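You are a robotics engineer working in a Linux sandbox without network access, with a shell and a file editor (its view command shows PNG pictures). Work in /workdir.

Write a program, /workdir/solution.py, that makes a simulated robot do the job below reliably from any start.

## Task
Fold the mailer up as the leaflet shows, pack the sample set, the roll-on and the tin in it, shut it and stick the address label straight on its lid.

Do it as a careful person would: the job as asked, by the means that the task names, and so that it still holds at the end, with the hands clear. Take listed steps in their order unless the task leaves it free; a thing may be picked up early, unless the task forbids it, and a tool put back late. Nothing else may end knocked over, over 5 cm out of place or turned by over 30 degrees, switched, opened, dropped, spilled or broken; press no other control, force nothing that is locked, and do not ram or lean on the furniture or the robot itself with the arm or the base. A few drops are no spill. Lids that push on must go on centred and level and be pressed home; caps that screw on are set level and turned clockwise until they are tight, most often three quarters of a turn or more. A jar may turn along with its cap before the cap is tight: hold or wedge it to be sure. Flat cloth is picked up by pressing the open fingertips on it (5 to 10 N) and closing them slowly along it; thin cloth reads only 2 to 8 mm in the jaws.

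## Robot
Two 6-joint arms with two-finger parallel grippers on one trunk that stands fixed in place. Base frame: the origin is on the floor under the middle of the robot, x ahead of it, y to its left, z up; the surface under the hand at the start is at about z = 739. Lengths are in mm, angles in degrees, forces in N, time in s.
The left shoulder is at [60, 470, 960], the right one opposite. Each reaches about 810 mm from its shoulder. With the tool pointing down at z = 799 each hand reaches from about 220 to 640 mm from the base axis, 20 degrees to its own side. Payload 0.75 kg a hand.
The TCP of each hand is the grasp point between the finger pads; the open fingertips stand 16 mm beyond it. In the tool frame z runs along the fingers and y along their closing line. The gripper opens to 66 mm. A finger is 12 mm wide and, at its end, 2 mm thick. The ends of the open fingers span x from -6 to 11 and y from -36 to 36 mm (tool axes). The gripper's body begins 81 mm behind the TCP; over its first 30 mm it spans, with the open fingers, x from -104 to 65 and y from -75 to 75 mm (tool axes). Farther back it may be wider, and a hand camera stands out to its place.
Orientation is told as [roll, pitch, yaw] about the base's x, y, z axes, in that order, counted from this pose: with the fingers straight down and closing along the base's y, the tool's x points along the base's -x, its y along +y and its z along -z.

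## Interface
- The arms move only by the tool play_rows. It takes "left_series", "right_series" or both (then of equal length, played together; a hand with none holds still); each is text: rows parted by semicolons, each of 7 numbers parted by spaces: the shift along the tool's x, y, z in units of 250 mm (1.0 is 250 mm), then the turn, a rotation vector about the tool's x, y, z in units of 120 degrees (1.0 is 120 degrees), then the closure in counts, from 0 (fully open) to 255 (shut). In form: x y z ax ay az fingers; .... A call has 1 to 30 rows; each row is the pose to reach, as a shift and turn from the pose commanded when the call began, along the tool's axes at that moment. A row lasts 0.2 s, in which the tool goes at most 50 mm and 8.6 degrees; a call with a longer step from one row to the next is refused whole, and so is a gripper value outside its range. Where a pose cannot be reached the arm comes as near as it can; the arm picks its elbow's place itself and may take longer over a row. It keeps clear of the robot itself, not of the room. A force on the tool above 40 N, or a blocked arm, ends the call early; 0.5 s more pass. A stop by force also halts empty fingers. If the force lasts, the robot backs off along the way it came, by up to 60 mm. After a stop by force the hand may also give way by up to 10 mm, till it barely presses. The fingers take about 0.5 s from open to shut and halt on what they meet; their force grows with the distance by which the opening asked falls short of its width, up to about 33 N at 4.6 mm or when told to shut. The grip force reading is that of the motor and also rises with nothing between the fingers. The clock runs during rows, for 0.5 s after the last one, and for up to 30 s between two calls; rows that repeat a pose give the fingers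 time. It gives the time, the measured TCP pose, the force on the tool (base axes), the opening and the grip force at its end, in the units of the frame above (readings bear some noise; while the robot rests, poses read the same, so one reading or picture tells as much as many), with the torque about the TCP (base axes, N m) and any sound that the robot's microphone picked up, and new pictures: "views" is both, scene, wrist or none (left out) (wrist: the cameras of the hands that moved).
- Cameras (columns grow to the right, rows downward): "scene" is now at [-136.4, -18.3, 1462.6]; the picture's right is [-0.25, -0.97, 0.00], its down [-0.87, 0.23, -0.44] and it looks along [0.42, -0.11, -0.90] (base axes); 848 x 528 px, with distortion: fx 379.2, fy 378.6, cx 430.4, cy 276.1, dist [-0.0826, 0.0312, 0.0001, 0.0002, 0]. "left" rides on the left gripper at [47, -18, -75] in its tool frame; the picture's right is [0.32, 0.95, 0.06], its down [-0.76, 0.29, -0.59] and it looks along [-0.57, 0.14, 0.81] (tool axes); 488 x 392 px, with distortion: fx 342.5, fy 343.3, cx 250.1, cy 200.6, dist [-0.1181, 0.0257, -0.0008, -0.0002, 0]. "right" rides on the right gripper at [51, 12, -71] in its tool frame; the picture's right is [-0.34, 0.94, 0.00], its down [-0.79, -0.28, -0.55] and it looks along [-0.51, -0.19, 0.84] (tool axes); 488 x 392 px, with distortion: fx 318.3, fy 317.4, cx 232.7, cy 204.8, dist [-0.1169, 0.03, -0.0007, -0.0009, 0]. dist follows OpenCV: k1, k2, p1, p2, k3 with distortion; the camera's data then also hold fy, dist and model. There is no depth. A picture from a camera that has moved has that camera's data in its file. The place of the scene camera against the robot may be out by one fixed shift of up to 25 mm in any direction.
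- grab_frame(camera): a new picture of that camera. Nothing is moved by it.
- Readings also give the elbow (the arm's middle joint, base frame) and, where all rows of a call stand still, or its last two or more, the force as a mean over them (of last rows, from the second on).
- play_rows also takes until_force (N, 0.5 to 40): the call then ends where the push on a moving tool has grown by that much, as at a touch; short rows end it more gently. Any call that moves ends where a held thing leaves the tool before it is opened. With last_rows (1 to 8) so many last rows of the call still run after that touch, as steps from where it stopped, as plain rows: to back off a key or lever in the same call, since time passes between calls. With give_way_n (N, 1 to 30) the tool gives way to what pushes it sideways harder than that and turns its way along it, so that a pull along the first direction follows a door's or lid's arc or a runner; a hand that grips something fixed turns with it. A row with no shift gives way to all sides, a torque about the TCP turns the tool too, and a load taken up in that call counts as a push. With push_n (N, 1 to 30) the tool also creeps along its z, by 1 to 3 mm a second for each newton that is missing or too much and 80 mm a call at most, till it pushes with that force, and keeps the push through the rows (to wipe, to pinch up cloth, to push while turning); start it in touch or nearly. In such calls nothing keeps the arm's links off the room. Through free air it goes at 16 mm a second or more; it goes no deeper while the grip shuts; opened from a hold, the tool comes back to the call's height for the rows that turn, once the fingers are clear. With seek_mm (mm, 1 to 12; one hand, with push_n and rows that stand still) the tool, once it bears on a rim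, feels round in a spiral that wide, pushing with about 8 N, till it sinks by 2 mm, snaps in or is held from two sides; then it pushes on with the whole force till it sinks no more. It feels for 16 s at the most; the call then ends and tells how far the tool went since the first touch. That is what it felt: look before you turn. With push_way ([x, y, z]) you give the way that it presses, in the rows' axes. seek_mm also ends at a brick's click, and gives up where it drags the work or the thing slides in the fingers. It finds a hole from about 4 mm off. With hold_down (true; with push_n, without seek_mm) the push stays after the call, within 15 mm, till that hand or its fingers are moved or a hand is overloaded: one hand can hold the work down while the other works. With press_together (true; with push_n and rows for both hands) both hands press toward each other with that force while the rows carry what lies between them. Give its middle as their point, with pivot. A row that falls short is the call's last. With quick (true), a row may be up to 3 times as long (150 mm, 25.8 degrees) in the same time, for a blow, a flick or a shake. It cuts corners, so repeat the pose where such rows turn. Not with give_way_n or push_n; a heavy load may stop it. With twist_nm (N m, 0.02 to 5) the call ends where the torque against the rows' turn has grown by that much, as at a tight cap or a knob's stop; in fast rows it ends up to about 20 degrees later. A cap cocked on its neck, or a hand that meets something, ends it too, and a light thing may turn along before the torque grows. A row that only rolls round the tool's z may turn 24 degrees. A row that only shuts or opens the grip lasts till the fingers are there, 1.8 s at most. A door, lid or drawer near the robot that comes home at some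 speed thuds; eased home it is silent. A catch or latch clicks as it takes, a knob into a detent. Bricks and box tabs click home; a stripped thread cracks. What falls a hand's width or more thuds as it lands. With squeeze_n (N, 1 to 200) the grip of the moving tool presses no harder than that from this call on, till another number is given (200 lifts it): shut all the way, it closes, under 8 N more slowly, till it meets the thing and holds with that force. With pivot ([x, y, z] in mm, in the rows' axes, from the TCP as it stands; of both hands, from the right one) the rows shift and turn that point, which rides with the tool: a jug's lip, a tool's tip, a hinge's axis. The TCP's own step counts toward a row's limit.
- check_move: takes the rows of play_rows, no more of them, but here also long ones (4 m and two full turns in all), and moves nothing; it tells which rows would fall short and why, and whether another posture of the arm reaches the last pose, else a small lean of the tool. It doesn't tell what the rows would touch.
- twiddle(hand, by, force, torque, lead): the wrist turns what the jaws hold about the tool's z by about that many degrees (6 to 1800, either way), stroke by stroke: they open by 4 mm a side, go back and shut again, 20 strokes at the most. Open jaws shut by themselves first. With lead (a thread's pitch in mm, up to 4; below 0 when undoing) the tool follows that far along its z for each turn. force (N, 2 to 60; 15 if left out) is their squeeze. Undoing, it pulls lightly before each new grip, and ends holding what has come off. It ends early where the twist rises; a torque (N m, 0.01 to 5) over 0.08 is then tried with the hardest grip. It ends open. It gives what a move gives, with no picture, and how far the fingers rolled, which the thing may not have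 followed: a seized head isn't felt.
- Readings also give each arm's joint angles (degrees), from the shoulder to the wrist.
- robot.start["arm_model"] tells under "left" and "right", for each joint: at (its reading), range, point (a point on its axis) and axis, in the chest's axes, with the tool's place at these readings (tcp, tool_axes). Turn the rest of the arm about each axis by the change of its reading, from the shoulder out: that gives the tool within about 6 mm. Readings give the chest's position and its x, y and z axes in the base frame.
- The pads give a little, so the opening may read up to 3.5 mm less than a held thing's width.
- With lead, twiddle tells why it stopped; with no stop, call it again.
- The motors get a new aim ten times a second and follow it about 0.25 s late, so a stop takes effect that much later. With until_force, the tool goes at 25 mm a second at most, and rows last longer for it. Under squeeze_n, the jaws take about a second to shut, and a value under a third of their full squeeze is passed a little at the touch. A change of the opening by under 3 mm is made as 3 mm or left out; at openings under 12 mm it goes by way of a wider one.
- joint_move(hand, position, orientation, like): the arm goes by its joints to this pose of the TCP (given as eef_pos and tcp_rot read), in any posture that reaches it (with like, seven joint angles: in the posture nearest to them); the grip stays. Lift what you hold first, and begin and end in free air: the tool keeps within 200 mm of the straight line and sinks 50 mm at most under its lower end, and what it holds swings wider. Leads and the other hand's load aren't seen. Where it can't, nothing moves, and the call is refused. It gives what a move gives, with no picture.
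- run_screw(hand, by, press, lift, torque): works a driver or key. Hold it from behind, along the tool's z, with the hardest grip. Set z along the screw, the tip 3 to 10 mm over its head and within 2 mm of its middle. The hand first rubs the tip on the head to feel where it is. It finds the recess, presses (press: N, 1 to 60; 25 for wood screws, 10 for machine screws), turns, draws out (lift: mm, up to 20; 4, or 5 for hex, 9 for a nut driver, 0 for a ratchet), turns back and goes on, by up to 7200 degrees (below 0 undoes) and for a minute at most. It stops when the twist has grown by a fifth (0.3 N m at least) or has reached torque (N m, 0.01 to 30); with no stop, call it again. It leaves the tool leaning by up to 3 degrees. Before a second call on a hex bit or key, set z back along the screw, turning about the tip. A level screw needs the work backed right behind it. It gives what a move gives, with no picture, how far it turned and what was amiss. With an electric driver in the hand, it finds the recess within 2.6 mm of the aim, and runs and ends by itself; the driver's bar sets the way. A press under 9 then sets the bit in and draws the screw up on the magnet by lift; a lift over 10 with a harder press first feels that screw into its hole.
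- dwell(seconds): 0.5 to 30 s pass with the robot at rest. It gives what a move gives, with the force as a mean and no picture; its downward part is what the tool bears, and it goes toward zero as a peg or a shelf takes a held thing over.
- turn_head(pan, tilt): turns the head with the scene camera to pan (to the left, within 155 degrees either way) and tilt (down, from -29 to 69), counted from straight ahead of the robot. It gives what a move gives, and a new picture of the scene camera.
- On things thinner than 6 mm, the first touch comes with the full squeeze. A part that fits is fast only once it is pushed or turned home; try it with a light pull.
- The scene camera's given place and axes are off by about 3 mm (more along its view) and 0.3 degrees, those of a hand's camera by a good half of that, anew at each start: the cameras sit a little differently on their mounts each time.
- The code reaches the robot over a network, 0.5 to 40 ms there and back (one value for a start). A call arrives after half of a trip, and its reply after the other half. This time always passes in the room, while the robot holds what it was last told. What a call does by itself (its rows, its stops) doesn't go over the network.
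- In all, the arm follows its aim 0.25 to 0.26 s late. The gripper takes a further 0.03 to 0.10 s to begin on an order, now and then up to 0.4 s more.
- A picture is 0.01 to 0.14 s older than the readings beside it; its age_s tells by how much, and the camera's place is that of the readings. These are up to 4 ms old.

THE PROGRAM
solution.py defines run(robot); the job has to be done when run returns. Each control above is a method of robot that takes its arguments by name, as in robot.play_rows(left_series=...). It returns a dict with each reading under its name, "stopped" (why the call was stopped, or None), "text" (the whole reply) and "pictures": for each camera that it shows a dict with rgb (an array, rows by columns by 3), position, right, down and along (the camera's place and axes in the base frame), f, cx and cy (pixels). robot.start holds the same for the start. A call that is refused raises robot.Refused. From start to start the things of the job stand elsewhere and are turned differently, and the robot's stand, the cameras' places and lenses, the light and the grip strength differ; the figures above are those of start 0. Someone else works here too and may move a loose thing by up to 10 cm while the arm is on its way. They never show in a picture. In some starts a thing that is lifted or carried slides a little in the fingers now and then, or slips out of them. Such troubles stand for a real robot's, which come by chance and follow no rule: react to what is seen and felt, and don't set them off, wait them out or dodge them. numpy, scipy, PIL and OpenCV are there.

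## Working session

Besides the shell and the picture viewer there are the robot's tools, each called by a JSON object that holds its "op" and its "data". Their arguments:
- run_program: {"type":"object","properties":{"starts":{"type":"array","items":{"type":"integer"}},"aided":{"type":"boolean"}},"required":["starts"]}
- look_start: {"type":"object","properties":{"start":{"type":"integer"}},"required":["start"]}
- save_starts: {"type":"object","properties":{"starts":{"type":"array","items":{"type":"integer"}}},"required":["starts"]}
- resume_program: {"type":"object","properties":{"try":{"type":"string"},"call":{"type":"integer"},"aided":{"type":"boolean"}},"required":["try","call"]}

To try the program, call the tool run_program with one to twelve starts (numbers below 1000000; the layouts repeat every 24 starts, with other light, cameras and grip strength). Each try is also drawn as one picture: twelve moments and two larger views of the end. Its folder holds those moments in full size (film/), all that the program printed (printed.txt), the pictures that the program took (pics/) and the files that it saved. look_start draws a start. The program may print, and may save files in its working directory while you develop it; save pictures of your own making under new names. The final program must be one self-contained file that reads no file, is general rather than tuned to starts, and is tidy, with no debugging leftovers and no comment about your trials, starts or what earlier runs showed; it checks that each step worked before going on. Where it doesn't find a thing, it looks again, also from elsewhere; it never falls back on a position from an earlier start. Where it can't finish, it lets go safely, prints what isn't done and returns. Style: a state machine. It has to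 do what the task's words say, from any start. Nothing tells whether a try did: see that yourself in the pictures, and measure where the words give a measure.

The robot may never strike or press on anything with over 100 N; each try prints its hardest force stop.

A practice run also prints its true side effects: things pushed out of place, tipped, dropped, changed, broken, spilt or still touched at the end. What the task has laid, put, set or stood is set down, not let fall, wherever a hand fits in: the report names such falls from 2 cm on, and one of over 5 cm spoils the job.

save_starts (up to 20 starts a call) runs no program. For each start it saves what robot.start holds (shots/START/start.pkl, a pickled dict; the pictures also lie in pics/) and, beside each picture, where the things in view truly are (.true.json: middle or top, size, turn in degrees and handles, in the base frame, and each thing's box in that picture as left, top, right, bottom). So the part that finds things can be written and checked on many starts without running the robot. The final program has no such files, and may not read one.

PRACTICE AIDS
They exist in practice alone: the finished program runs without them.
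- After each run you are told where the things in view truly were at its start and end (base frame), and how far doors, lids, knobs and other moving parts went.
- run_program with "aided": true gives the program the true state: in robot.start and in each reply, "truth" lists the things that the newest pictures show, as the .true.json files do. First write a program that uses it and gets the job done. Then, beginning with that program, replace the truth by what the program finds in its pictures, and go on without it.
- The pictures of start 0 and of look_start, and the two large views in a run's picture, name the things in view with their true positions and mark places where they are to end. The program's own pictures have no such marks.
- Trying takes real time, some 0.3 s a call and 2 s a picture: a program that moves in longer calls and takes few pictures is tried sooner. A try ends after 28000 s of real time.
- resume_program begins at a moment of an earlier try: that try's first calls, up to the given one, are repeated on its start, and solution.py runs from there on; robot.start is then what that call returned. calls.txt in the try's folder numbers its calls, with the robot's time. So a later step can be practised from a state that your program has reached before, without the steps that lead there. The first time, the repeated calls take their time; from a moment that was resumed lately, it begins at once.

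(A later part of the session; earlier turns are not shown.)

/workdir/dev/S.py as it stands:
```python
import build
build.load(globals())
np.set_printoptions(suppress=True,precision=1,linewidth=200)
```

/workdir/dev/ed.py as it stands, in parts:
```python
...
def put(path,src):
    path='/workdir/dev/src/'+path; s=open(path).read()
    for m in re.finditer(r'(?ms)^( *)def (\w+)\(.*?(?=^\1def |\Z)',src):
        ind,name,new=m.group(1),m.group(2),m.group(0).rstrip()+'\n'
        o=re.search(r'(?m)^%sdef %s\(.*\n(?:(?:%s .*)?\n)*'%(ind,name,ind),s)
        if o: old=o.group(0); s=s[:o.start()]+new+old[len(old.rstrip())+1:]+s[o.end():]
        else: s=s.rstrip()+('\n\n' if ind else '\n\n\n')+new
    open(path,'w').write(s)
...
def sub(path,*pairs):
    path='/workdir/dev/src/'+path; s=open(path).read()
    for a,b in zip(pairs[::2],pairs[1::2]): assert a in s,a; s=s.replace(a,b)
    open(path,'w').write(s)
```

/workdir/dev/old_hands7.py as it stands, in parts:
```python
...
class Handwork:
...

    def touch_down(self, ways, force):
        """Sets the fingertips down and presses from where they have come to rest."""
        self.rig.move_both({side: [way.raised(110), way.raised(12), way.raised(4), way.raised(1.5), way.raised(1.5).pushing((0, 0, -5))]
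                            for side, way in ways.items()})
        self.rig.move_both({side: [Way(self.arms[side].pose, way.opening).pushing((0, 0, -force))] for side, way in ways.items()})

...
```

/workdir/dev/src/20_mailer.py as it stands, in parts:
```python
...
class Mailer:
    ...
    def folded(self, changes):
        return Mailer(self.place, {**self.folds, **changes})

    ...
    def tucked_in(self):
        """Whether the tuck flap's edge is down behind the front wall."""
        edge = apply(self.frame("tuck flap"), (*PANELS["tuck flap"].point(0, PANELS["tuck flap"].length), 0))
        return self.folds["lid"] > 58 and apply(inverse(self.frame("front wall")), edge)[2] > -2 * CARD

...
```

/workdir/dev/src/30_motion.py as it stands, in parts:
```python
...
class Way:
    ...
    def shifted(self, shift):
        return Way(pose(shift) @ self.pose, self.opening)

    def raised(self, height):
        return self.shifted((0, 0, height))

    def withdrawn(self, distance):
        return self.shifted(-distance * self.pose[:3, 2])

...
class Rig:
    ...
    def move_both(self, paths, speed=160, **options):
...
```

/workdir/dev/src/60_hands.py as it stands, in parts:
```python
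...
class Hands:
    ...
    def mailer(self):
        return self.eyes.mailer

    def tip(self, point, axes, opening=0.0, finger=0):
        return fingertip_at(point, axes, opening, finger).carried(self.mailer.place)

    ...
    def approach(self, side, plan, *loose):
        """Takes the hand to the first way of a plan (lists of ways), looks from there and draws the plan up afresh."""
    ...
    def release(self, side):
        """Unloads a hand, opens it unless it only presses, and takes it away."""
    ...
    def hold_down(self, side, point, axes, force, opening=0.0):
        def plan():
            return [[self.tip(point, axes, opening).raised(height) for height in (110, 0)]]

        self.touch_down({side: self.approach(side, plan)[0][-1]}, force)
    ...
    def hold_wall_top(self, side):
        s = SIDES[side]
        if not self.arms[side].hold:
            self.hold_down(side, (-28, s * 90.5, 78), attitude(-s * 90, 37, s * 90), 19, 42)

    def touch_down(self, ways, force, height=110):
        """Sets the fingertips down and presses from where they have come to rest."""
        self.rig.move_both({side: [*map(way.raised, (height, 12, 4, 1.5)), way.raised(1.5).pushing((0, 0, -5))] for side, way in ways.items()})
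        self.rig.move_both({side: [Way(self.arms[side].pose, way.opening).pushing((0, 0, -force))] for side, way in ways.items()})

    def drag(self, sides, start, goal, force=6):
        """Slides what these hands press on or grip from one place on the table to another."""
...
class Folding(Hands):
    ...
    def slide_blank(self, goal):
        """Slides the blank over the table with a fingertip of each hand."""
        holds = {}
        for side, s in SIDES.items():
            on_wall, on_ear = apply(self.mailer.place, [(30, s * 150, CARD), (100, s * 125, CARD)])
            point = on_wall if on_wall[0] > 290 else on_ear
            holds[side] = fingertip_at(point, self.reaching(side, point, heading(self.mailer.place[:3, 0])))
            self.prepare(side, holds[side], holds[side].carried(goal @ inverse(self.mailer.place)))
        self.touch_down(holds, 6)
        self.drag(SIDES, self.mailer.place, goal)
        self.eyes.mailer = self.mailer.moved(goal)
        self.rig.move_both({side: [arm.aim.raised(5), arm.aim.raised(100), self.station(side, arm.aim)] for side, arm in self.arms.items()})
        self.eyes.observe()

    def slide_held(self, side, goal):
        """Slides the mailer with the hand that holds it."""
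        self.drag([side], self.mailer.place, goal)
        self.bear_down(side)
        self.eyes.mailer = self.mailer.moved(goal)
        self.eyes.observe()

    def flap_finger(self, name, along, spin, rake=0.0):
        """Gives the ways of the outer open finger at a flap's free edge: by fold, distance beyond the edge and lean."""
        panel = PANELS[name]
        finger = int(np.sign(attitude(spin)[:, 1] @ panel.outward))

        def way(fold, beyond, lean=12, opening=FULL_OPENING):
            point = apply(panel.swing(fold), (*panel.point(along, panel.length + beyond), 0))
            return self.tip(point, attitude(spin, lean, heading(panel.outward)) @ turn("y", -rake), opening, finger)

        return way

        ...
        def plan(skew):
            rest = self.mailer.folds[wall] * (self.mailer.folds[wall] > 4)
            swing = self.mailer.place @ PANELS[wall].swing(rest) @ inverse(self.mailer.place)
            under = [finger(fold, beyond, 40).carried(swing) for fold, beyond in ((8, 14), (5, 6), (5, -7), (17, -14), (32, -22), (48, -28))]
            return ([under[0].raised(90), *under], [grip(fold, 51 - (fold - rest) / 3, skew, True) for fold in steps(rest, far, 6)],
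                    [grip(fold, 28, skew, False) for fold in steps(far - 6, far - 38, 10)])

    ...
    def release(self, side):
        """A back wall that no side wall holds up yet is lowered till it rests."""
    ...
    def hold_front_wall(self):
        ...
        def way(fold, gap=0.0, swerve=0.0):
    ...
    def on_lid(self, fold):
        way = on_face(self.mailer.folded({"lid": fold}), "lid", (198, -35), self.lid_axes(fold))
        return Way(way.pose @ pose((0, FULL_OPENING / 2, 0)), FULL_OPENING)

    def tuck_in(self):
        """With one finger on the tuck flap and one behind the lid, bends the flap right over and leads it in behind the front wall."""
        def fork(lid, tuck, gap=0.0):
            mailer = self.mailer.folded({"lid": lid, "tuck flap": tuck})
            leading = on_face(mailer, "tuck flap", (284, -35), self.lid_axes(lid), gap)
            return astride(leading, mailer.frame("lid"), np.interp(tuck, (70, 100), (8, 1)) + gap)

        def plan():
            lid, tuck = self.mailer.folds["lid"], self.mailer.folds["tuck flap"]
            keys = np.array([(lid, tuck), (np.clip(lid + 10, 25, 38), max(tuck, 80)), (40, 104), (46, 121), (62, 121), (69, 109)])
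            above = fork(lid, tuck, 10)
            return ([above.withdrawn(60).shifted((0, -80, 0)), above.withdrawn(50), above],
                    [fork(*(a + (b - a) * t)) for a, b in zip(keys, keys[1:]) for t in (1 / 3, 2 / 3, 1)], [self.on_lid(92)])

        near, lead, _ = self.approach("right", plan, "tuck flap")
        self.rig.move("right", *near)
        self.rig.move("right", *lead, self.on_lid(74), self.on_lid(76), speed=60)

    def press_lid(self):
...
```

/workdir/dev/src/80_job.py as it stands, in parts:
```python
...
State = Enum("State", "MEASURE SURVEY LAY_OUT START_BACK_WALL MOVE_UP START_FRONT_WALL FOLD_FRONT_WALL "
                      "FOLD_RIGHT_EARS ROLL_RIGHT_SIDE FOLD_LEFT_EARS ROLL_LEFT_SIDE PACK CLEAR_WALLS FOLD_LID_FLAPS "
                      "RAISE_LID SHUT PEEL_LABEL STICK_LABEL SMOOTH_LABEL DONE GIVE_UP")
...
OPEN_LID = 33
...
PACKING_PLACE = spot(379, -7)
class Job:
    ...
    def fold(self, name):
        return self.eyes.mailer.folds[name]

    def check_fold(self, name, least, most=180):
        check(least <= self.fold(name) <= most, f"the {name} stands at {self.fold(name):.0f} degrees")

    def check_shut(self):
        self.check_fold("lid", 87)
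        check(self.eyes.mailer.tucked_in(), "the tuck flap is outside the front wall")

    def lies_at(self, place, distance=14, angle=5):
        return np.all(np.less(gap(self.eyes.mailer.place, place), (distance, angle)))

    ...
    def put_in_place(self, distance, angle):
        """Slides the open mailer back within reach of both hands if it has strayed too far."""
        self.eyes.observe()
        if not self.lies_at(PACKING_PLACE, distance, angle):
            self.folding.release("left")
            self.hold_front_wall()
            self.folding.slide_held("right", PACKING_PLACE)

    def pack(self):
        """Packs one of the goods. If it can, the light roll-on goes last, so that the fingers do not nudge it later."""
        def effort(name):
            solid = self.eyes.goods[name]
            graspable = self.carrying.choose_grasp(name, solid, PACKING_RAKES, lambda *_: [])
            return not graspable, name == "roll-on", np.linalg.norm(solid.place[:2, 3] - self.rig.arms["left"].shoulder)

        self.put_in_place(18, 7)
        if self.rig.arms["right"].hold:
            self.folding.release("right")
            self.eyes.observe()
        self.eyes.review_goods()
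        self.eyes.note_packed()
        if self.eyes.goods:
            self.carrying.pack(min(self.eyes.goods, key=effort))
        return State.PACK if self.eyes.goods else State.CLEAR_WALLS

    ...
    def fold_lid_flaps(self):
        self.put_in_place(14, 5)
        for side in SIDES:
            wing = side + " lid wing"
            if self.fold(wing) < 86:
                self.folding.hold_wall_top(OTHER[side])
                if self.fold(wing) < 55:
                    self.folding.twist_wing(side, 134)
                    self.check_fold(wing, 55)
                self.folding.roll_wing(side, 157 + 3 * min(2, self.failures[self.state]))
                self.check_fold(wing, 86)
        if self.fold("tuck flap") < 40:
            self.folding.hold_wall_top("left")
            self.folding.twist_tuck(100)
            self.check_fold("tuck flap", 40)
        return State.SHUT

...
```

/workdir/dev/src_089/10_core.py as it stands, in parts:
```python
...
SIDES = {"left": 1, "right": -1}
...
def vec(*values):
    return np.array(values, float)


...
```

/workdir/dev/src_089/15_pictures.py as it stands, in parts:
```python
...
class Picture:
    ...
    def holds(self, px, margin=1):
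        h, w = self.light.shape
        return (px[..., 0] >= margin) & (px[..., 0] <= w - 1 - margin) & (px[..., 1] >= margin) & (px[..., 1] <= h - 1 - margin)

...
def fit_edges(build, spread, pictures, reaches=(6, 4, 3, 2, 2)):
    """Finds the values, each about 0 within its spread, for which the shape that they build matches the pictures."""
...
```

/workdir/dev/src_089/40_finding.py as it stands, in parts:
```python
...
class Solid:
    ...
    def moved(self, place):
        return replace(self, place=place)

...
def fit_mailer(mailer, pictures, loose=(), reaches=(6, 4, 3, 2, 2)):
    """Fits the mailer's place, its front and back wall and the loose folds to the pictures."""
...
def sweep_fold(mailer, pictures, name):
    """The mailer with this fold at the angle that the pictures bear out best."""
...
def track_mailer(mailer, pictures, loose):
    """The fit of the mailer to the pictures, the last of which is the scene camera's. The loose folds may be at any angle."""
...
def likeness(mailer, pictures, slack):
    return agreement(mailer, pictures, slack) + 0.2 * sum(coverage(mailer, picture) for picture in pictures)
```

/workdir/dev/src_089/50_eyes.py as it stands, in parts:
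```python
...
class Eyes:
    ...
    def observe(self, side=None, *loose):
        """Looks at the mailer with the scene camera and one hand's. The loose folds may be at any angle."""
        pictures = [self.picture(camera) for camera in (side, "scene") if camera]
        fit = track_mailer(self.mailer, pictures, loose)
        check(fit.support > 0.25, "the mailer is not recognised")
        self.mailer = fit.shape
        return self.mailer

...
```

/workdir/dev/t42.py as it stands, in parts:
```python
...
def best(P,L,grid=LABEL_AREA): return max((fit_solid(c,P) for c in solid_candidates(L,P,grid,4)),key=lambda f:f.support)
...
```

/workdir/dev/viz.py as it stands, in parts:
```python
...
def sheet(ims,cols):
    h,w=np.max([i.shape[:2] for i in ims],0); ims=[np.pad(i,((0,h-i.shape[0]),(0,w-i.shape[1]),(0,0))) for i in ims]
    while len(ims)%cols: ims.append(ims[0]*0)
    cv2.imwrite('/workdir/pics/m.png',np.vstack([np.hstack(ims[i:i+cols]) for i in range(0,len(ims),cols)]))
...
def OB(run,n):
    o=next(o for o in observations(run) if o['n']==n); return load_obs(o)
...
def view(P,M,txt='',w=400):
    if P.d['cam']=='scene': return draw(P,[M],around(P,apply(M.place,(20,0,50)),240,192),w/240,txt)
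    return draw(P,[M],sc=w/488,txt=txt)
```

```bash
cd /workdir/dev; cat src/30_motion.py; grep -n "def track_mailer" -A48 src/40_finding.py; cat exp.py
```

```text
# ---------------------------------------------------------------- moving the arms

class Trouble(Exception):
    """A step did not work."""


class Refusal(Trouble):
    """The robot would not take a call."""


def check(condition, complaint):
    if not condition:
        raise Trouble(complaint)


Hold = Enum("Hold", "PRESS FRONT_WALL BACK_WALL GOODS LABEL")
NO_CORRECTION = np.zeros(18)
# Low and high corners of the gripper's rail, motor, two cameras and wrist, in the tool's axes.
HAND_BOXES = (((-22, -75, -97), (17, 75, -73)), ((-36, -50, -97), (0, 50, -85)), ((-117, -23, -135), (10, 23, -95)),
              ((38, -28, -95), (68, 28, -70)), ((-30, -30, -220), (30, 30, -135)))
HAND_BODY = np.concatenate([list(itertools.product(*map(steps, low, high, [14] * 3))) for low, high in HAND_BOXES])


def hand_points(opening):
    """Points all over the hand, in the tool's axes."""
    return np.concatenate([HAND_BODY, [(x * (6 + 0.35 * back), y * (opening / 2 + 2 + 0.35 * back), FINGERTIP - back)
                                       for x in (-1, 0, 1) for y in (-1, 1) for back in range(0, 70, 11)]])


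@dataclass
class Way:
    """A pose of the TCP, with the opening of the jaws and the force that the tool is to exert there."""

    pose: np.ndarray
    opening: float = 0.0
    push: np.ndarray = field(default_factory=lambda: np.zeros(3))

    def carried(self, T):
        return Way(T @ self.pose, self.opening, T[:3, :3] @ self.push)

    def shifted(self, shift):
        return Way(pose(shift) @ self.pose, self.opening)

    def raised(self, height):
        return self.shifted((0, 0, height))

    def withdrawn(self, distance):
        return self.shifted(-distance * self.pose[:3, 2])

    def opened(self, opening):
        return replace(self, opening=opening)

    def pushing(self, force):
        return replace(self, push=np.array(force, float))

    def toward(self, other, t):
        return Way(blend(self.pose, other.pose, t), self.opening + (other.opening - self.opening) * t,
                   self.push + (other.push - self.push) * t)


def attitude(spin=0.0, lean=0.0, toward=0.0):
    """Tool axes: pointing down, spun about the upright, the wrist then leant toward a compass heading."""
    return turn((-sin(toward), cos(toward), 0), lean) @ turn("z", spin) @ TOOL_DOWN


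def fingertip_at(point, axes, opening=0.0, finger=0):
    """The way that puts the end of one finger's pad (-1, +1), or the middle between them (0), on a point."""
    return Way(pose(point, axes) @ pose((0, -finger * opening / 2, -FINGERTIP)), opening)


class Arm:
    """One arm. Aims are true poses over the table; commands lead them by the sag and friction of the joints."""

    SAG = vec(0, 0.28, 0.1, 0, 0, 0)
    SAG_PER_LEVER = vec(0, 3.15, 2.45, 3.0, 1.6, 0)
    FRICTION = vec(0.32, 0.02, 0.36, 0.3, 0.2, 0.35)
    FRICTION_PER_LEVER = vec(0, 1.8, 0.75, 0, 0, 0)
    GIVE = vec(0.8, 0.2, 0.28, 0.7, 1.0, 5.0)

    def __init__(self, start, side):
        self.side = side
        self.joints = Kinematics(start, side)
        self.shoulder = self.joints.points[0, :2]
        self.hold = None
        self.read(start)
        self.mount = inverse(self.reading) @ Picture(start["pictures"][side]).T
        self.correct(NO_CORRECTION)
        self.command = self.reading
        self.aim = Way(self.pose, self.opening)

    def read(self, reply):
        self.reading = read_pose(reply, self.side)
        self.q = self.joints.solve(self.reading, np.array(reply[self.side + "_joint angles"])[self.joints.used])[0]
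        self.force = np.array(reply[self.side + "_force"])
        self.opening = reply[self.side + "_opening"]

    def correct(self, correction):
        """Sets by how much the joints, the arm's footing and its camera's mount differ from the robot's own model."""
        middle = spot(350, 0)
        self.offsets = correction[:6]
        self.footing = nudged(middle, correction[6:]) @ inverse(middle) @ pose((0, 0, -ROUGH_TABLE_HEIGHT))
        self.camera = nudged(self.mount, correction[12:])

    def pose_at(self, q):
        return self.footing @ self.joints.forward(q + self.offsets)[0]

    @property
    def pose(self):
        return self.pose_at(self.q)

    @property
    def holding(self):
        """The command that keeps the arm where it is, as after a stop."""
        return self.joints.forward(self.q + self.lead(self.q, np.zeros(3))[0])[0]

    @property
    def lag(self):
        return self.pose[:3, 3] - self.aim.pose[:3, 3]

    def angles_for(self, T, near):
        q, miss = self.joints.solve(inverse(self.footing) @ T, near + self.offsets)
        return q - self.offsets, miss

    def lead(self, q, push):
        """How far the command has to lead each joint to stand at q, and how much more to move it."""
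        tool, points, axes = self.joints.forward(q)
        speeds = np.cross(axes, tool[:3, 3] - points) / 1000
        wrist = np.cross(axes, points[4] - points)[:, 2] / 1000 * (np.arange(6) < 3)
        lever = (wrist + speeds[:, 2]) / 2
        return (self.SAG + self.SAG_PER_LEVER * lever + self.GIVE * (speeds @ push),
                self.FRICTION + self.FRICTION_PER_LEVER * np.abs(lever))

    def commands(self, ways):
        q = self.q
        lead, friction = self.lead(q, self.aim.push)
        sense = np.clip((self.joints.solve(self.command, q)[0] - lead - q) / friction, -1, 1)
        before = self.angles_for(self.aim.pose, q)[0] + lead
        commands = []
        for way in ways:
            q, miss = self.angles_for(way.pose, q)
            if miss > 2:
                raise Trouble(f"the {self.side} arm does not reach {way.pose[:3, 3].round()}")
            lead, friction = self.lead(q, way.push)
            sense = np.clip(sense + (q + lead - before) / 0.12, -1, 1)
            before = q + lead
            low, high = self.joints.range.T
            commands.append(self.joints.forward(np.clip(before + friction * sense, low + 1, high - 1))[0])
        return commands

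    def room(self, q, ways):
        """How far (degrees, up to 20) the joints stay from their limits when they follow these ways from q."""
        room, (low, high) = 20.0, self.joints.range.T
        for way in in_rows({self.side: ways}, {self.side: ways[0]}, 400, 20)[self.side]:
            previous, (q, miss) = q, self.angles_for(way.pose, q)
            room = min(room, (q - low).min() - miss, (high - q).min() - miss, 80 - np.abs(q - previous).max(), 20 - 20 * miss)
            if room < 0:
                break
        return room

    def postures(self, ways):
        """Joint angles at the first of these ways from which all of them can be followed, each with its room."""
        for wrist in ((0, 50, 0), (0, 50, 120), (0, 50, -120), (0, -40, 0), (0, -40, 120), (0, -40, -120)):
            q = self.angles_for(ways[0].pose, vec(45, 35, 85, *wrist))[0]
            room = self.room(q, ways)
            if room > 1:
                yield q, room

    def can_follow(self, ways):
        return any(room > 2.5 for _, room in self.postures(ways))

    def ease(self, ways):
        """The room that the best posture leaves the joints along these ways, as far as it matters."""
        return min(6, max((room for _, room in self.postures(ways)), default=0))

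    def posture_for(self, ways):
        postures = list(self.postures(ways))
        check(postures, f"the {self.side} arm has no posture for {ways[-1].pose[:3, 3].round()}")
        return max(postures, key=lambda posture: posture[1] - np.abs(posture[0] - self.q).max() / 40)[0]

    def keeps_wrist_bent(self, ways):
        """Whether the wrist stays well off straight along these ways; there it would have to whirl round."""
        q = self.posture_for(ways)
        for way in in_rows({self.side: ways}, {self.side: ways[0]}, 50)[self.side]:
            q = self.angles_for(way.pose, q)[0]
            if abs(q[4] + self.offsets[4]) < 10:
                return False
        return True


def in_rows(paths, starts, speed, swing=6.5):
    """Cuts the paths of one or both hands, way by way in step, into rows of 0.2 s."""
    rows = {side: [] for side in paths}
    last = dict(starts)
    for i in range(max(map(len, paths.values()))):
        goal = {side: path[min(i, len(path) - 1)] for side, path in paths.items()}
        count = 1
        for side in paths:
            distance, angle = gap(last[side].pose, goal[side].pose)
            count = max(count, math.ceil(distance / (0.2 * speed) - 0.01), math.ceil(angle / swing - 0.01))
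        for side in paths:
            rows[side] += [last[side].toward(goal[side], (k + 1) / count) for k in range(count)]
        last = goal
    return rows


def shortfall(reply, last_row):
    """What a reply tells of a row that was out of reach, unless that was the last row and it fell only a little short."""
    text = " ".join(f"{key}: {value}" for key, value in reply.items() if "out of reach" in key)
    miss = re.search(rf"\(row {last_row}:.*short by ([\d.]+) mm and ([\d.]+) degrees", text)
    return "" if miss and float(miss[1]) < 6 and float(miss[2]) < 3 else text


class Rig:
    """Both arms, and the calls that move them."""

    def __init__(self, robot):
        self.robot = robot
        self.arms = {side: Arm(robot.start, side) for side in SIDES}
        self.reply = robot.start
        self.clicks = 0

    def call(self, control, **arguments):
        try:
            self.reply = getattr(self.robot, control)(**arguments)
        except self.robot.Refused as refusal:
            raise Refusal(f"{control} was refused: {refusal}") from None
        self.clicks += str(self.reply.get("heard")).count("click")
        for side, arm in self.arms.items():
            if side + "_eef_pos" in self.reply:
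                arm.read(self.reply)
        return self.reply

    def wait(self, seconds):
        self.call("dwell", seconds=seconds)

    def move(self, side, *ways, speed=160, **options):
        self.move_both({side: ways}, speed, **options)

    def move_both(self, paths, speed=160, **options):
        aims = in_rows(paths, {side: self.arms[side].aim for side in paths}, speed)
        rows = {side: [Way(T, way.opening) for T, way in zip(self.arms[side].commands(ways), ways)] for side, ways in aims.items()}
        while all(rows.values()):
            rows = in_rows(rows, {side: Way(self.arms[side].command, self.arms[side].aim.opening) for side in paths}, 240, 8.4)
            done = self.play({side: ways[:30] for side, ways in rows.items()}, options)
            rows = {side: ways[done:] for side, ways in rows.items()}
        for side, ways in aims.items():
            self.arms[side].aim = ways[-1]

    def play(self, rows, options):
        """Plays rows of commands and tells how many were played; card sliding out of the jaws only interrupts them."""
        series = {}
        for side, ways in rows.items():
            lines = []
            for way in ways:
                step = inverse(self.arms[side].command) @ way.pose
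                numbers = np.r_[step[:3, 3] / 250, rotvec(step[:3, :3]) / 120]
                closure = round(255 * (1 - np.clip(way.opening / FULL_OPENING, 0, 1)))
                lines.append(" ".join(f"{number:.6f}" for number in numbers) + f" {closure}")
            series[side + "_series"] = ";".join(lines)
        reply = self.call("play_rows", **series, **options)
        stopped = reply["stopped"] or shortfall(reply, len(lines))
        row = re.search(r"stopped in row (\d+)", stopped)
        done = min(int(row[1]), len(lines)) if row else len(lines)
        for side, ways in rows.items():
            arm = self.arms[side]
            arm.command = arm.holding if stopped else ways[-1].pose
            arm.aim = Way(arm.pose, ways[done - 1].opening)
        if reply["stopped"]:
            self.press_again(SIDES.keys() - rows.keys())
        if stopped and ("left the tool" not in stopped or any(self.arms[side].hold == Hold.GOODS for side in rows)):
            raise Trouble(f"the move was stopped: {stopped}")
        return done

    def press_again(self, sides):
        """A stop also slackens an arm that was at rest, which then has to take up its push anew."""
        for side in sides:
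            arm = self.arms[side]
            arm.command = arm.holding
            if arm.aim.push.any():
                self.move(side, arm.aim)

    def swing(self, side, ways):
        """Goes through free air to the first of these ways, in a posture that suits all of them."""
        arm = self.arms[side]
        start, goal = arm.q, arm.posture_for(ways)
        try:
            self.move_joints(side, goal)
        except Refusal:
            for share in (0.2, 0.4, 0.6, 0.8):
                with suppress(Refusal):
                    self.move_joints(side, start + share * (goal - start))
            self.move_joints(side, goal)
        arm.aim = Way(ways[0].pose, arm.aim.opening)

    def move_joints(self, side, q):
        arm = self.arms[side]
        q = np.clip(q + arm.lead(q, np.zeros(3))[0], *(arm.joints.range + (1, -1)).T)
        command = arm.joints.forward(q)[0]
        like = np.zeros(7)
        like[arm.joints.used] = q
        orientation = Rotation.from_matrix(command[:3, :3] @ TOOL_DOWN).as_euler("xyz", degrees=True)
        reply = self.call("joint_move", hand=side, position=command[:3, 3].tolist(), orientation=orientation.tolist(),
                          like=like.tolist())
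        arm.command = arm.holding if reply["stopped"] else command
        arm.aim = Way(arm.pose, arm.aim.opening)
        if reply["stopped"]:
            self.press_again([OTHER[side]])
            raise Trouble(f"the move was stopped: {reply['stopped']}")
287:def track_mailer(mailer, pictures, loose):
288-    """The fit of the mailer to the pictures, the last of which is the scene camera's. The loose folds may be at any angle."""
289-    def settled(guess):
290-        fit = fit_mailer(guess, pictures)
291-        guess = fit.shape
292-        for name in loose:
293-            guess = sweep_fold(guess, pictures, name)
294-        return fit_mailer(guess, pictures, loose, (3, 2, 2)) if loose else fit
295-
296-    fit = settled(mailer)
297-    elsewhere = match_outline(fit.shape, pictures[-1], range(-45, 46, 3), 160)
298-    if np.any(np.greater(gap(elsewhere.place, fit.shape.place), (6, 4))):
299-        fit = max(fit, settled(fit_mailer(mailer.moved(elsewhere.place), pictures[-1:]).shape), key=lambda fit: likeness(fit.shape, pictures, 1.5))
300-    return fit
301-
302-
303-def coverage(mailer, picture):
304-    """Grows with the card in the picture that the mailer covers, and falls with all else that it covers."""
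305-    step = max(2, round(6 * picture.K[0, 0] / np.linalg.norm(picture.eye - mailer.place[:3, 3])))
306-    px = step * np.argwhere(picture.blocked[::step, ::step] == 0)[:, ::-1]
307-    outline = picture.project(mailer.edges()[0])
308-    px = px[np.all((px > outline.min(0)) & (px < outline.max(0)), 1)]
309-    covered = np.isfinite(mailer.first_hit(picture.eye, apply(picture.T, picture.rays(px)))) if len(px) else []
310-    return np.sum(picture.at(picture.votes, px[covered]))
311-
312-
313-def likeness(mailer, pictures, slack):
314-    return agreement(mailer, pictures, slack) + 0.2 * sum(coverage(mailer, picture) for picture in pictures)
import S,viz; S.TRIES=4; TEyes.cheat=False
rig,J=start(robot)
k=int(np.argmin([np.linalg.norm(np.subtract(viz.shot(i)[1]['mailer']['centre'][:2],rig.truth['mailer']['centre'][:2]))+abs(viz.shot(i)[1]['mailer']['yaw']-rig.truth['mailer']['yaw'])*3 for i in range(24)])); print('layout',k)
F=J.folding; f=F.tuck_in; todo=[{20:-16,21:-22,22:-12,23:-16}.get(k,0)]; ob=TEyes.observe
def g():
    d=todo.pop() if todo else 0
    if d:
        print('\n## forced',d)
        def o(s,*a): ob(s,*a); s.mailer=s.mailer.moved(s.mailer.place@spot(d,0))
        TEyes.observe=o
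    else: rig.split=3*(k%2)
    try: f()
    finally: rig.split=0; TEyes.observe=ob
F.tuck_in=g
J.run(); print('\nEND',J.state)
```

```bash
cd /workdir/dev; cat viz.py; cat t25.py; grep -n "def sweep_fold" -A16 src/40_finding.py; cat t80.py; cat ed.py; cat e_.py | head -20
```

```text
from S import *
import pickle,json,glob
COL={1:(0,255,0),2:(0,255,255),3:(255,128,0),4:(255,0,255),5:(0,0,255),6:(0,0,255),7:(0,255,255),8:(0,255,0),9:(0,255,0)}
def pic(d):
    P=Picture(d); P.rgb=np.array(d['rgb']); return P
def draw(P,shapes,box=None,sc=3,txt=''):
    if box is None: box=(0,0,*P.rgb.shape[1::-1])
    x0,y0,x1,y1=box; im=cv2.resize(np.pad(P.rgb,((200,200),(200,200),(0,0)))[y0+200:y1+200,x0+200:x1+200,::-1],None,fx=sc,fy=sc,interpolation=cv2.INTER_CUBIC)
    for s in shapes:
        g=Sighting(s,P)
        for p,c in zip(g.px,g.cues): cv2.circle(im,tuple((((p-(x0,y0)+.5)*sc-.5)*8).round().astype(int).tolist()),8,COL[c],-1,cv2.LINE_AA,3)
    cv2.putText(im,txt,(3,14),0,.5,(0,255,255)); return im
def around(P,pt,w,h):
    c=P.project(np.array(pt,float)).round().astype(int); return (c[0]-w//2,c[1]-h//2,c[0]+w//2,c[1]+h//2)
def sheet(ims,cols):
    h,w=np.max([i.shape[:2] for i in ims],0); ims=[np.pad(i,((0,h-i.shape[0]),(0,w-i.shape[1]),(0,0))) for i in ims]
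    while len(ims)%cols: ims.append(ims[0]*0)
    cv2.imwrite('/workdir/pics/m.png',np.vstack([np.hstack(ims[i:i+cols]) for i in range(0,len(ims),cols)]))
def true_mailer(truth,tz):
    m=truth['mailer']; return Mailer(spot(*m['centre'][:2],m['yaw']+90)).folded({n[7:]:t['now'] for n,t in truth.items() if 'now' in t and n[7:] in PANELS})
def kload(run,n,cam='scene'):
    d=pickle.load(open(glob.glob('/workdir/runs/%03d_*/k_%03d_%s.pkl'%(run,n,cam))[0],'rb')); return pic(d['pic']),d
def shot(k):
    st=pickle.load(open(f'/workdir/shots/{k}/start.pkl','rb')); tr={t['name']:t for t in json.load(open(f'/workdir/shots/{k}/pics/000_scene.true.json'))['things']}
    return st,tr,tr['mailer']['centre'][2]-1.5
SHOTS=list(range(36))
def K(run,name):
    d=pickle.load(open(glob.glob('/workdir/runs/%s*/k_%s*'%(run,name.replace('k_','').replace('.pkl','')))[0],'rb')); p=dict(d['pic']); p['rgb']=cv2.imdecode(p['rgb'],1); P=pic(p); P.T=d['T']; P.d=d; return P
def observations(run):
    out=[]
    with open(glob.glob('/workdir/runs/%s*/obs.pkl'%run)[0],'rb') as g:
        while True:
            try: out.append(dict(pickle.load(g),run=run))
            except EOFError: return out
def OB(run,n):
    o=next(o for o in observations(run) if o['n']==n); return load_obs(o)
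def load_obs(o):
    prior=Mailer(*o['prior']); T=Mailer(*o['true']); T=Mailer(spot(*T.place[:2,3],heading(T.place[:3,0])),{n:T.folds[n] if n in o['fresh'] else prior.folds[n] for n in PANELS})
    return [K(o['run'],i) for i in o['ids']],prior,T,o
def view(P,M,txt='',w=400):
    if P.d['cam']=='scene': return draw(P,[M],around(P,apply(M.place,(20,0,50)),240,192),w/240,txt)
    return draw(P,[M],sc=w/488,txt=txt)
# tracker evaluation: t25.py glob [only-loose]
from viz import *
from harness import short,iv
import sys,time
sup=[];tt=[];n=0
for run in sorted(sum((glob.glob('../runs/'+g) for g in sys.argv[1].split(',')),[])):
  try: O=observations(run[8:])
  except IndexError: continue
  for o in O:
    if not o['true'] or o['true'][0][2,2]<.99 or o['true'][0][2,3]>8 or len(sys.argv)>2 and not eval(sys.argv[2]): continue
    Ps,prior,T,o=load_obs(o); t=time.time(); f=track_mailer(prior,Ps,o['loose']); M=f.shape; tt.append(time.time()-t); sup.append(f.support); d=inverse(T.place)@M.place
    bad=['%s %.0f>%.0f(%.0f)'%(short(n),prior.folds[n],M.folds[n],T.folds[n]) for n in {*o['loose'],'front wall','back wall','lid'} if n in o['fresh'] and abs(M.folds[n]-T.folds[n])>4]
    if bad or np.abs(d[:2,3]).max()>2.6 or abs(heading(d[:3,0]))>1.5 or f.support<.45: print(run[9:].replace('_start','/'),o['n'],o['by'],iv([*d[:2,3],heading(d[:3,0])]),'s%.2f'%f.support,*bad,flush=True)
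print(len(sup),'support',np.percentile(sup,(0,5,50)).round(2),'time',np.percentile(tt,(50,100)).round(1))
189:def sweep_fold(mailer, pictures, name):
190-    """The mailer with this fold at the angle that the pictures bear out best."""
191-    def score(angle, slack):
192-        return likeness(mailer.folded({name: angle}), pictures, slack) - min(4, 0.15 * abs(angle - mailer.folds[name]))
193-
194-    def refined(angle):
195-        return angle + fit_edges(lambda change: mailer.folded({name: angle + change[0]}), [4], pictures, (4, 2)).values[0]
196-
197-    angles = np.arange(-20 if "ear" in name else 0, 121, 4)
198-    scores = np.pad([score(angle, 2.2) for angle in angles], 1, constant_values=-np.inf)
199-    peaks = np.flatnonzero((scores[1:-1] >= scores[:-2]) & (scores[1:-1] >= scores[2:]))
200-    candidates = [mailer.folds[name], *angles[peaks[np.argsort(-scores[peaks + 1])[:3]]]]
201-    return mailer.folded({name: max(map(refined, candidates), key=lambda angle: score(angle, 1.5))})
202-
203-
204-def edge_evidence(picture):
205-    """For each of twelve outward directions, how far the picture speaks for an edge of the card near each pixel."""
from t59 import *
R=defaultdict(list)
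for seed in range(16):
    T,low,J=dry(seed,'SHUT'); F=J.folding; e=J.eyes; J.rig.low={}; r=np.random.default_rng(seed)
    try:
        J.shut(); e.mailer=e.mailer.moved(e.mailer.place@spot(r.uniform(-5,12),0,r.uniform(-4,8))).folded({'lid':r.uniform(40,62),'tuck flap':r.uniform(50,70)})
        J.state=State.SHUT
        while J.state.name!='PEEL_LABEL': J.state=getattr(J,J.state.name.lower())()
    except Trouble as t: print(seed,J.state,t,show(e.mailer)[:45])
    for k,v in J.rig.low.items(): R[k].append(v)
for k,v in R.items():
    v=sorted(v); x=[a for a,_ in v]
    if x[0]<5: print(k,len(x),'min %.1f %s p10 %.1f med %.1f'%(x[0],v[0][1],np.percentile(x,10),np.median(x)))
# helper: replace a def (function or method) in a source file by name, or append to the last class
import re,textwrap
def put(path,src):
    path='/workdir/dev/src/'+path; s=open(path).read()
    for m in re.finditer(r'(?ms)^( *)def (\w+)\(.*?(?=^\1def |\Z)',src):
        ind,name,new=m.group(1),m.group(2),m.group(0).rstrip()+'\n'
        o=re.search(r'(?m)^%sdef %s\(.*\n(?:(?:%s .*)?\n)*'%(ind,name,ind),s)
        if o: old=o.group(0); s=s[:o.start()]+new+old[len(old.rstrip())+1:]+s[o.end():]
        else: s=s.rstrip()+('\n\n' if ind else '\n\n\n')+new
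    open(path,'w').write(s)
def drop(path,*names):
    path='/workdir/dev/src/'+path; s=open(path).read()
    for n in names:
        s,k=re.subn(r'(?m)^( *)def %s\(.*\n(?:(?:\1 .*)?\n)*'%n,'',s); assert k==1,n
    open(path,'w').write(s)
def sub(path,*pairs):
    path='/workdir/dev/src/'+path; s=open(path).read()
    for a,b in zip(pairs[::2],pairs[1::2]): assert a in s,a; s=s.replace(a,b)
    open(path,'w').write(s)
from ed import *
put('60_hands.py','''    def hold_wall_top(self, side):
        s = SIDES[side]
        if not self.arms[side].hold:
            self.hold_down(side, (-28, s * 90.5, 78), attitude(-s * 90, 37, s * 90), 19, 42)
''')
sub('60_hands.py','(61, 121), (67, 108)','(62, 121), (69, 109)','self.on_lid(72), self.on_lid(76), speed','self.on_lid(74), self.on_lid(76), speed')
```

```bash
cd /workdir/dev; cat t59.py; cat > t86.py <<'E'
from viz import *
ims=[]
for n in (732,747,758):
    Ps,prior,T,o=OB('093_start142',n); f=track_mailer(prior,Ps,o['loose']); M=f.shape
    print(n,o['loose'],'sup %.2f'%f.support,'like est %.0f true %.0f'%(likeness(M,Ps,1.5),likeness(fit_mailer(T,Ps).shape,Ps,1.5)),[(round(prior.folds[k]),round(M.folds[k]),round(T.folds[k])) for k in ('lid','tuck flap')])
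    for P in Ps: ims.append(view(P,M,str(n)))
sheet(ims,3)
E
python3 t86.py
```

```text
# kinematic dry run of the whole folding with random calibrations; prints small rooms
from t32 import *
from collections import defaultdict
CAL=pickle.load(open('cal_all.pkl','rb')); X={h:np.array([np.r_[o[h][0],o[h][1][:3,3]] for _,o in CAL]) for h in SIDES}
class Dry(Rig):
    def call(s,*a,**k): pass
    def lim(s,a,q):
        lo,hi=a.joints.range.T; m=np.r_[q-lo,hi-q]; i=m.argmin(); return m[i],'j%d%s'%(i%6+1,'-+'[i//6])
    def note(s,key,v,txt=''):
        if v<s.low.get(key,(99,))[0]: s.low[key]=(v,txt)
    def swing(s,side,ways):
        a=s.arms[side]; by=side[0]+':'+caller(('30_motion','t59','harness')); P=list(a.postures(ways))
        s.note('P '+by,max([r for _,r in P],default=-1))
        a.q=a.posture_for(ways); a.aim=Way(ways[0].pose,a.aim.opening); a.command=a.holding
    def move_both(s,paths,speed=160,**k):
        for side,ws in in_rows(paths,{h:s.arms[h].aim for h in paths},max(speed,150),12).items():
            a=s.arms[side]; by=side[0]+':'+caller(('30_motion','t59','harness'))
            for w in ws:
                q,m=a.angles_for(w.pose,a.q); v,j=s.lim(a,q); s.note('M '+by,v-m*(m>.1),j); check(m<2,'no reach %s %s'%(by,j)); a.q=q
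            a.aim=ws[-1]; a.opening=max(ws[-1].opening,2)
        if 'squeeze_n' in k: s.clicks+=1
def dry(seed,states=None):
    r=np.random.default_rng(seed); k=seed%24; J=setup(k); rig=J.rig; rig.__class__=Dry; rig.low={}; e=J.eyes; tz=viz.shot(k)[2]
    for h,a in rig.arms.items():
        v=X[h].mean(0)+X[h].std(0)*r.normal(size=9)*1.15; a.offsets=v[:6]; a.footing=pose((*v[6:8],-tz+r.normal()*4)); a.aim=Way(a.pose,66)
    off=lambda d,t:spot(*np.clip(r.normal(size=2)*d/2,-.7*d,.7*d),np.clip(r.normal()*t/2,-t,t)*.99)
    def slide(p): e.mailer=e.mailer.moved(p@off(14,5))
    J.slide=slide; slide(J.places()[0]); e.goods={}; e.packed={'tin':GOODS['tin']}; e.find_label=lambda:e.clear_view('right'); e.note_packed=lambda:0
    sh=J.folding.slide_held
    def slide_held(s,g): sh(s,g); e.mailer=e.mailer.moved(g@off(8,3))
    J.folding.slide_held=slide_held
    def observe(side=None,*loose):
        if caller(('t59',)).startswith(('lift_b','lift_f','crank','fold_front_w')): e.expect({n:e.mailer.folds[n]+np.clip(r.normal()*2,-3,3) for n in loose})
        return e.mailer
    e.observe=observe
    J.state=State.START_BACK_WALL; T=''
    try:
        while J.state.name not in (states or 'PEEL_LABEL',): J.state=getattr(J,J.state.name.lower())()
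    except Trouble as t: T='TROUBLE %s %s %s'%(J.state.name,t,showp(e.mailer.place))+''.join(' %s %s'%(h[0],a.offsets.round(1)) for h,a in rig.arms.items() if h in str(t) or h[0]+':' in str(t))
    return T,rig.low,J
if __name__=='__main__':
    R=defaultdict(list)
    for seed in eval(sys.argv[1]):
        T,low,_=dry(seed,*sys.argv[2:])
        if T: print(seed,T,flush=True)
        for k,v in low.items(): R[k].append(v)
    for k,v in R.items():
        v=sorted(v); x=[a for a,_ in v]
        if x[0]<5: print(k,len(x),'min %.1f %s p10 %.1f med %.1f'%(x[0],v[0][1],np.percentile(x,10),np.median(x)))
732 ('lid', 'tuck flap', 'lid') sup 0.71 like est 218 true 215 [(18, 18, 26), (45, 101, 46)]
747 ('tuck flap',) sup 0.51 like est 348 true 592 [(19, 20, 14), (101, 121, 46)]
758 ('lid', 'tuck flap') sup 0.56 like est 299 true 349 [(91, 88, 57), (89, 94, -39)]
```

View /workdir/pics/m.png

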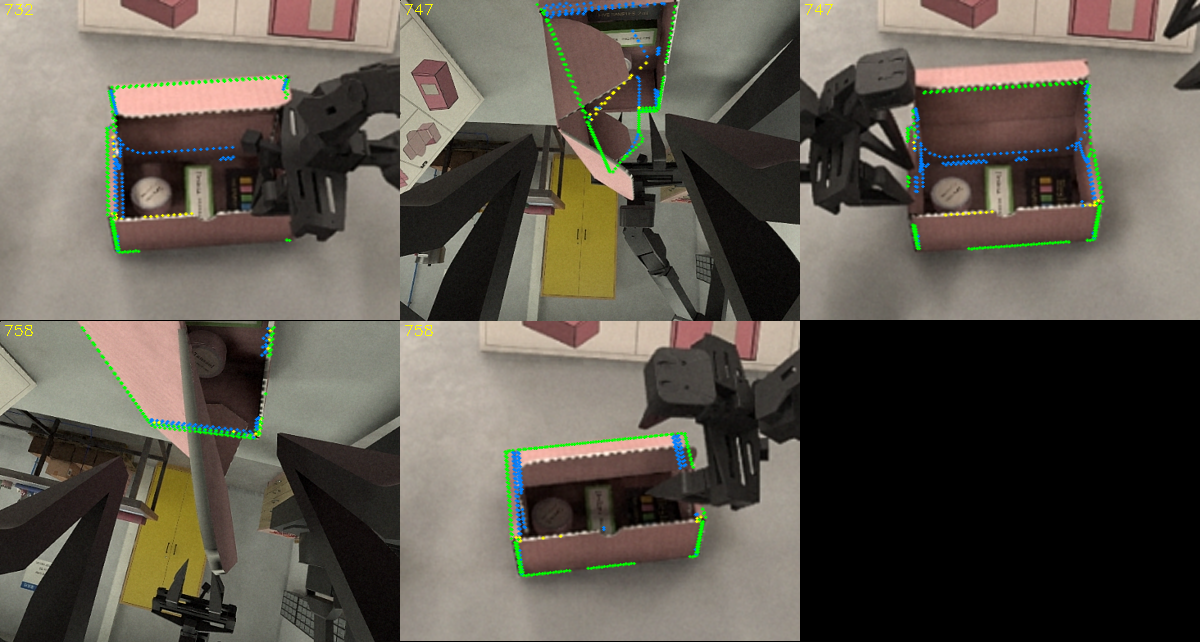

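```bash
cd /workdir/dev; sed -n 1,25p src/10_core.py; cat > e_.py <<'E'
from ed import *
sub('40_finding.py','def sweep_fold(','def sweep_folds(')
put('40_finding.py','''def sweep_folds(mailer, pictures, names):
    """The mailer with these folds at the angles that, together, the pictures bear out best."""
    def shape(angles):
        return mailer.folded(dict(zip(names, angles)))

    def score(angles, slack):
        return likeness(shape(angles), pictures, slack) - min(4, 0.15 * np.abs(angles - start).sum())

    def refined(angles):
        return angles + fit_edges(lambda change: shape(angles + change), [4] * len(names), pictures, (4, 2)).values

    def span(name):
        return np.arange(*{"lid": (0, 93, 4), "tuck flap": (-40, 121, 8)}.get(name, (-20 if "ear" in name else 0, 121, 4)))

    start = vec(*map(mailer.folds.get, names))
    grid = np.stack(np.meshgrid(*map(span, names)), -1)
    scores = np.apply_along_axis(score, -1, grid, 2.2)
    peaks = scores == maximum_filter(scores, 3)
    candidates = [start, *grid[peaks][np.argsort(-scores[peaks])[:3 * len(names)]]]
    return shape(max(map(refined, candidates), key=partial(score, slack=1.5)))
''')
sub('40_finding.py','''        for name in loose:
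            guess = sweep_fold(guess, pictures, name)''','''        for names in [loose] if "lid" in loose else zip(loose):
            guess = sweep_folds(guess, pictures, names)''')
sub('60_hands.py','''        def plan():
            return [[self.tip(point, axes, opening).raised(height) for height in (110, 0)]]
''','''        def plan():
            return [[self.tip(point, axes, opening).raised(12).withdrawn(100), self.tip(point, axes, opening)]]
''','''    def touch_down(self, ways, force, height=110):''','''    def touch_down(self, ways, force):''','(height, 12, 4, 1.5)','(12, 4, 1.5)',
'''        self.touch_down(holds, 6)
''','''        self.rig.move_both({side: [way.raised(110)] for side, way in holds.items()})
        self.touch_down(holds, 6)
''','''    def flap_finger(''','''    def slide_box(self, goal):
        """Slides the folded mailer with both hands on its side walls."""
        for side in SIDES:
            self.release(side)
            self.hold_wall_top(side)
        self.drag(SIDES, self.mailer.place, goal, 8)
        self.eyes.mailer = self.mailer.moved(goal)
        for side in SIDES:
            self.release(side)
        self.eyes.observe()

    def flap_finger(''','''    def tuck_in(self):''','''    def view_lid(self):
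        self.approach("right", lambda: [[self.on_lid(70).shifted((0, -100, 65))]], "lid", "tuck flap")
        self.release("right")

    def tuck_in(self):''')
put('80_job.py','''    def put_in_place(self, distance):
        """Slides the packed mailer back within reach of both hands if it has strayed too far."""
        self.eyes.observe()
        if not self.lies_at(PACKING_PLACE, distance):
            self.folding.slide_box(PACKING_PLACE)

    def raise_lid(self):
        """Opens the lid again after one of its flaps has missed the way in."""
        if self.fold("lid") > OPEN_LID:
            self.put_in_place(25)
            self.folding.hold_wall_top("left")
            self.folding.raise_lid()
            self.check_fold("lid", -OPEN_LID, OPEN_LID)
        return State.FOLD_LID_FLAPS

    def shut(self):
        if self.failures[self.state]:
            self.folding.view_lid()
        if not self.eyes.mailer.tucked_in():
            if self.fold("lid") > OPEN_LID or self.fold("tuck flap") < 35:
                return State.RAISE_LID
            self.put_in_place(25)
            self.folding.hold_wall_top("left")
            self.folding.tuck_in()
            self.folding.release("left")
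        self.folding.press_lid()
        self.check_shut()
        return State.PEEL_LABEL
''')
sub('80_job.py','''        self.put_in_place(18, 7)
''','''        self.eyes.observe()
        if not self.lies_at(PACKING_PLACE, 18, 7):
            self.folding.release("left")
            self.hold_front_wall()
            self.folding.slide_held("right", PACKING_PLACE)
''','self.put_in_place(14, 5)','self.put_in_place(14)')
E
python3 e_.py; grep -n "touch_down\|sweep_fold\|ndimage" src/*.py *.py | grep -v "^t[0-9]" | head -20
```

```text
"""Folds up a flat mailer, packs three goods in it, shuts it and sticks the address label on its lid.

Lengths are in mm, angles in degrees and forces in N. Poses are 4 x 4 matrices in the table's frame, which is the base
frame raised to the table's top. The flat mailer (the blank) is the target against which cameras and arms are measured.
The state machine is the class Job at the end.
"""

import itertools
import math
import re
from collections import Counter
from contextlib import suppress
from dataclasses import dataclass, field, replace
from enum import Enum, IntEnum
from functools import cached_property, partial

import cv2
import numpy as np
from scipy.ndimage import map_coordinates
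from scipy.optimize import least_squares
from scipy.spatial.transform import Rotation

SIDES = {"left": 1, "right": -1}
TOOL_DOWN = np.diag([-1.0, 1.0, -1.0])
OTHER = {"left": "right", "right": "left"}
src/10_core.py:19:from scipy.ndimage import map_coordinates
src/40_finding.py:189:def sweep_folds(mailer, pictures, names):
src/40_finding.py:300:            guess = sweep_folds(guess, pictures, names)
src/60_hands.py:125:        self.touch_down({side: self.approach(side, plan)[0][-1]}, force)
src/60_hands.py:133:    def touch_down(self, ways, force):
src/60_hands.py:159:        self.touch_down(holds, 6)
src/70_carrying.py:167:        self.touch_down({"left": ways[1]}, SLIDING_FORCE)
src/70_carrying.py:272:        self.touch_down({side: way}, 6)
blank.py:2:from scipy.ndimage import map_coordinates
e_.py:2:sub('40_finding.py','def sweep_fold(','def sweep_folds(')
e_.py:3:put('40_finding.py','''def sweep_folds(mailer, pictures, names):
e_.py:25:            guess = sweep_fold(guess, pictures, name)''','''        for names in [loose] if "lid" in loose else zip(loose):
e_.py:26:            guess = sweep_folds(guess, pictures, names)''')
e_.py:31:''','''    def touch_down(self, ways, force, height=110):''','''    def touch_down(self, ways, force):''','(height, 12, 4, 1.5)','(12, 4, 1.5)',
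e_.py:32:'''        self.touch_down(holds, 6)
e_.py:34:        self.touch_down(holds, 6)
exp_drag.py:13:        C.come_over(way.raised(110),way,way.shifted(30*d)); C.touch_down({'left':way},6); z=apply(arm.pose,(0,0,16))[2]
old_hands3.py:61:        self.touch_down({side: way}, force)
old_hands3.py:63:    def touch_down(self, ways, force):
old_hands3.py:114:        self.touch_down(holds, 6)
```

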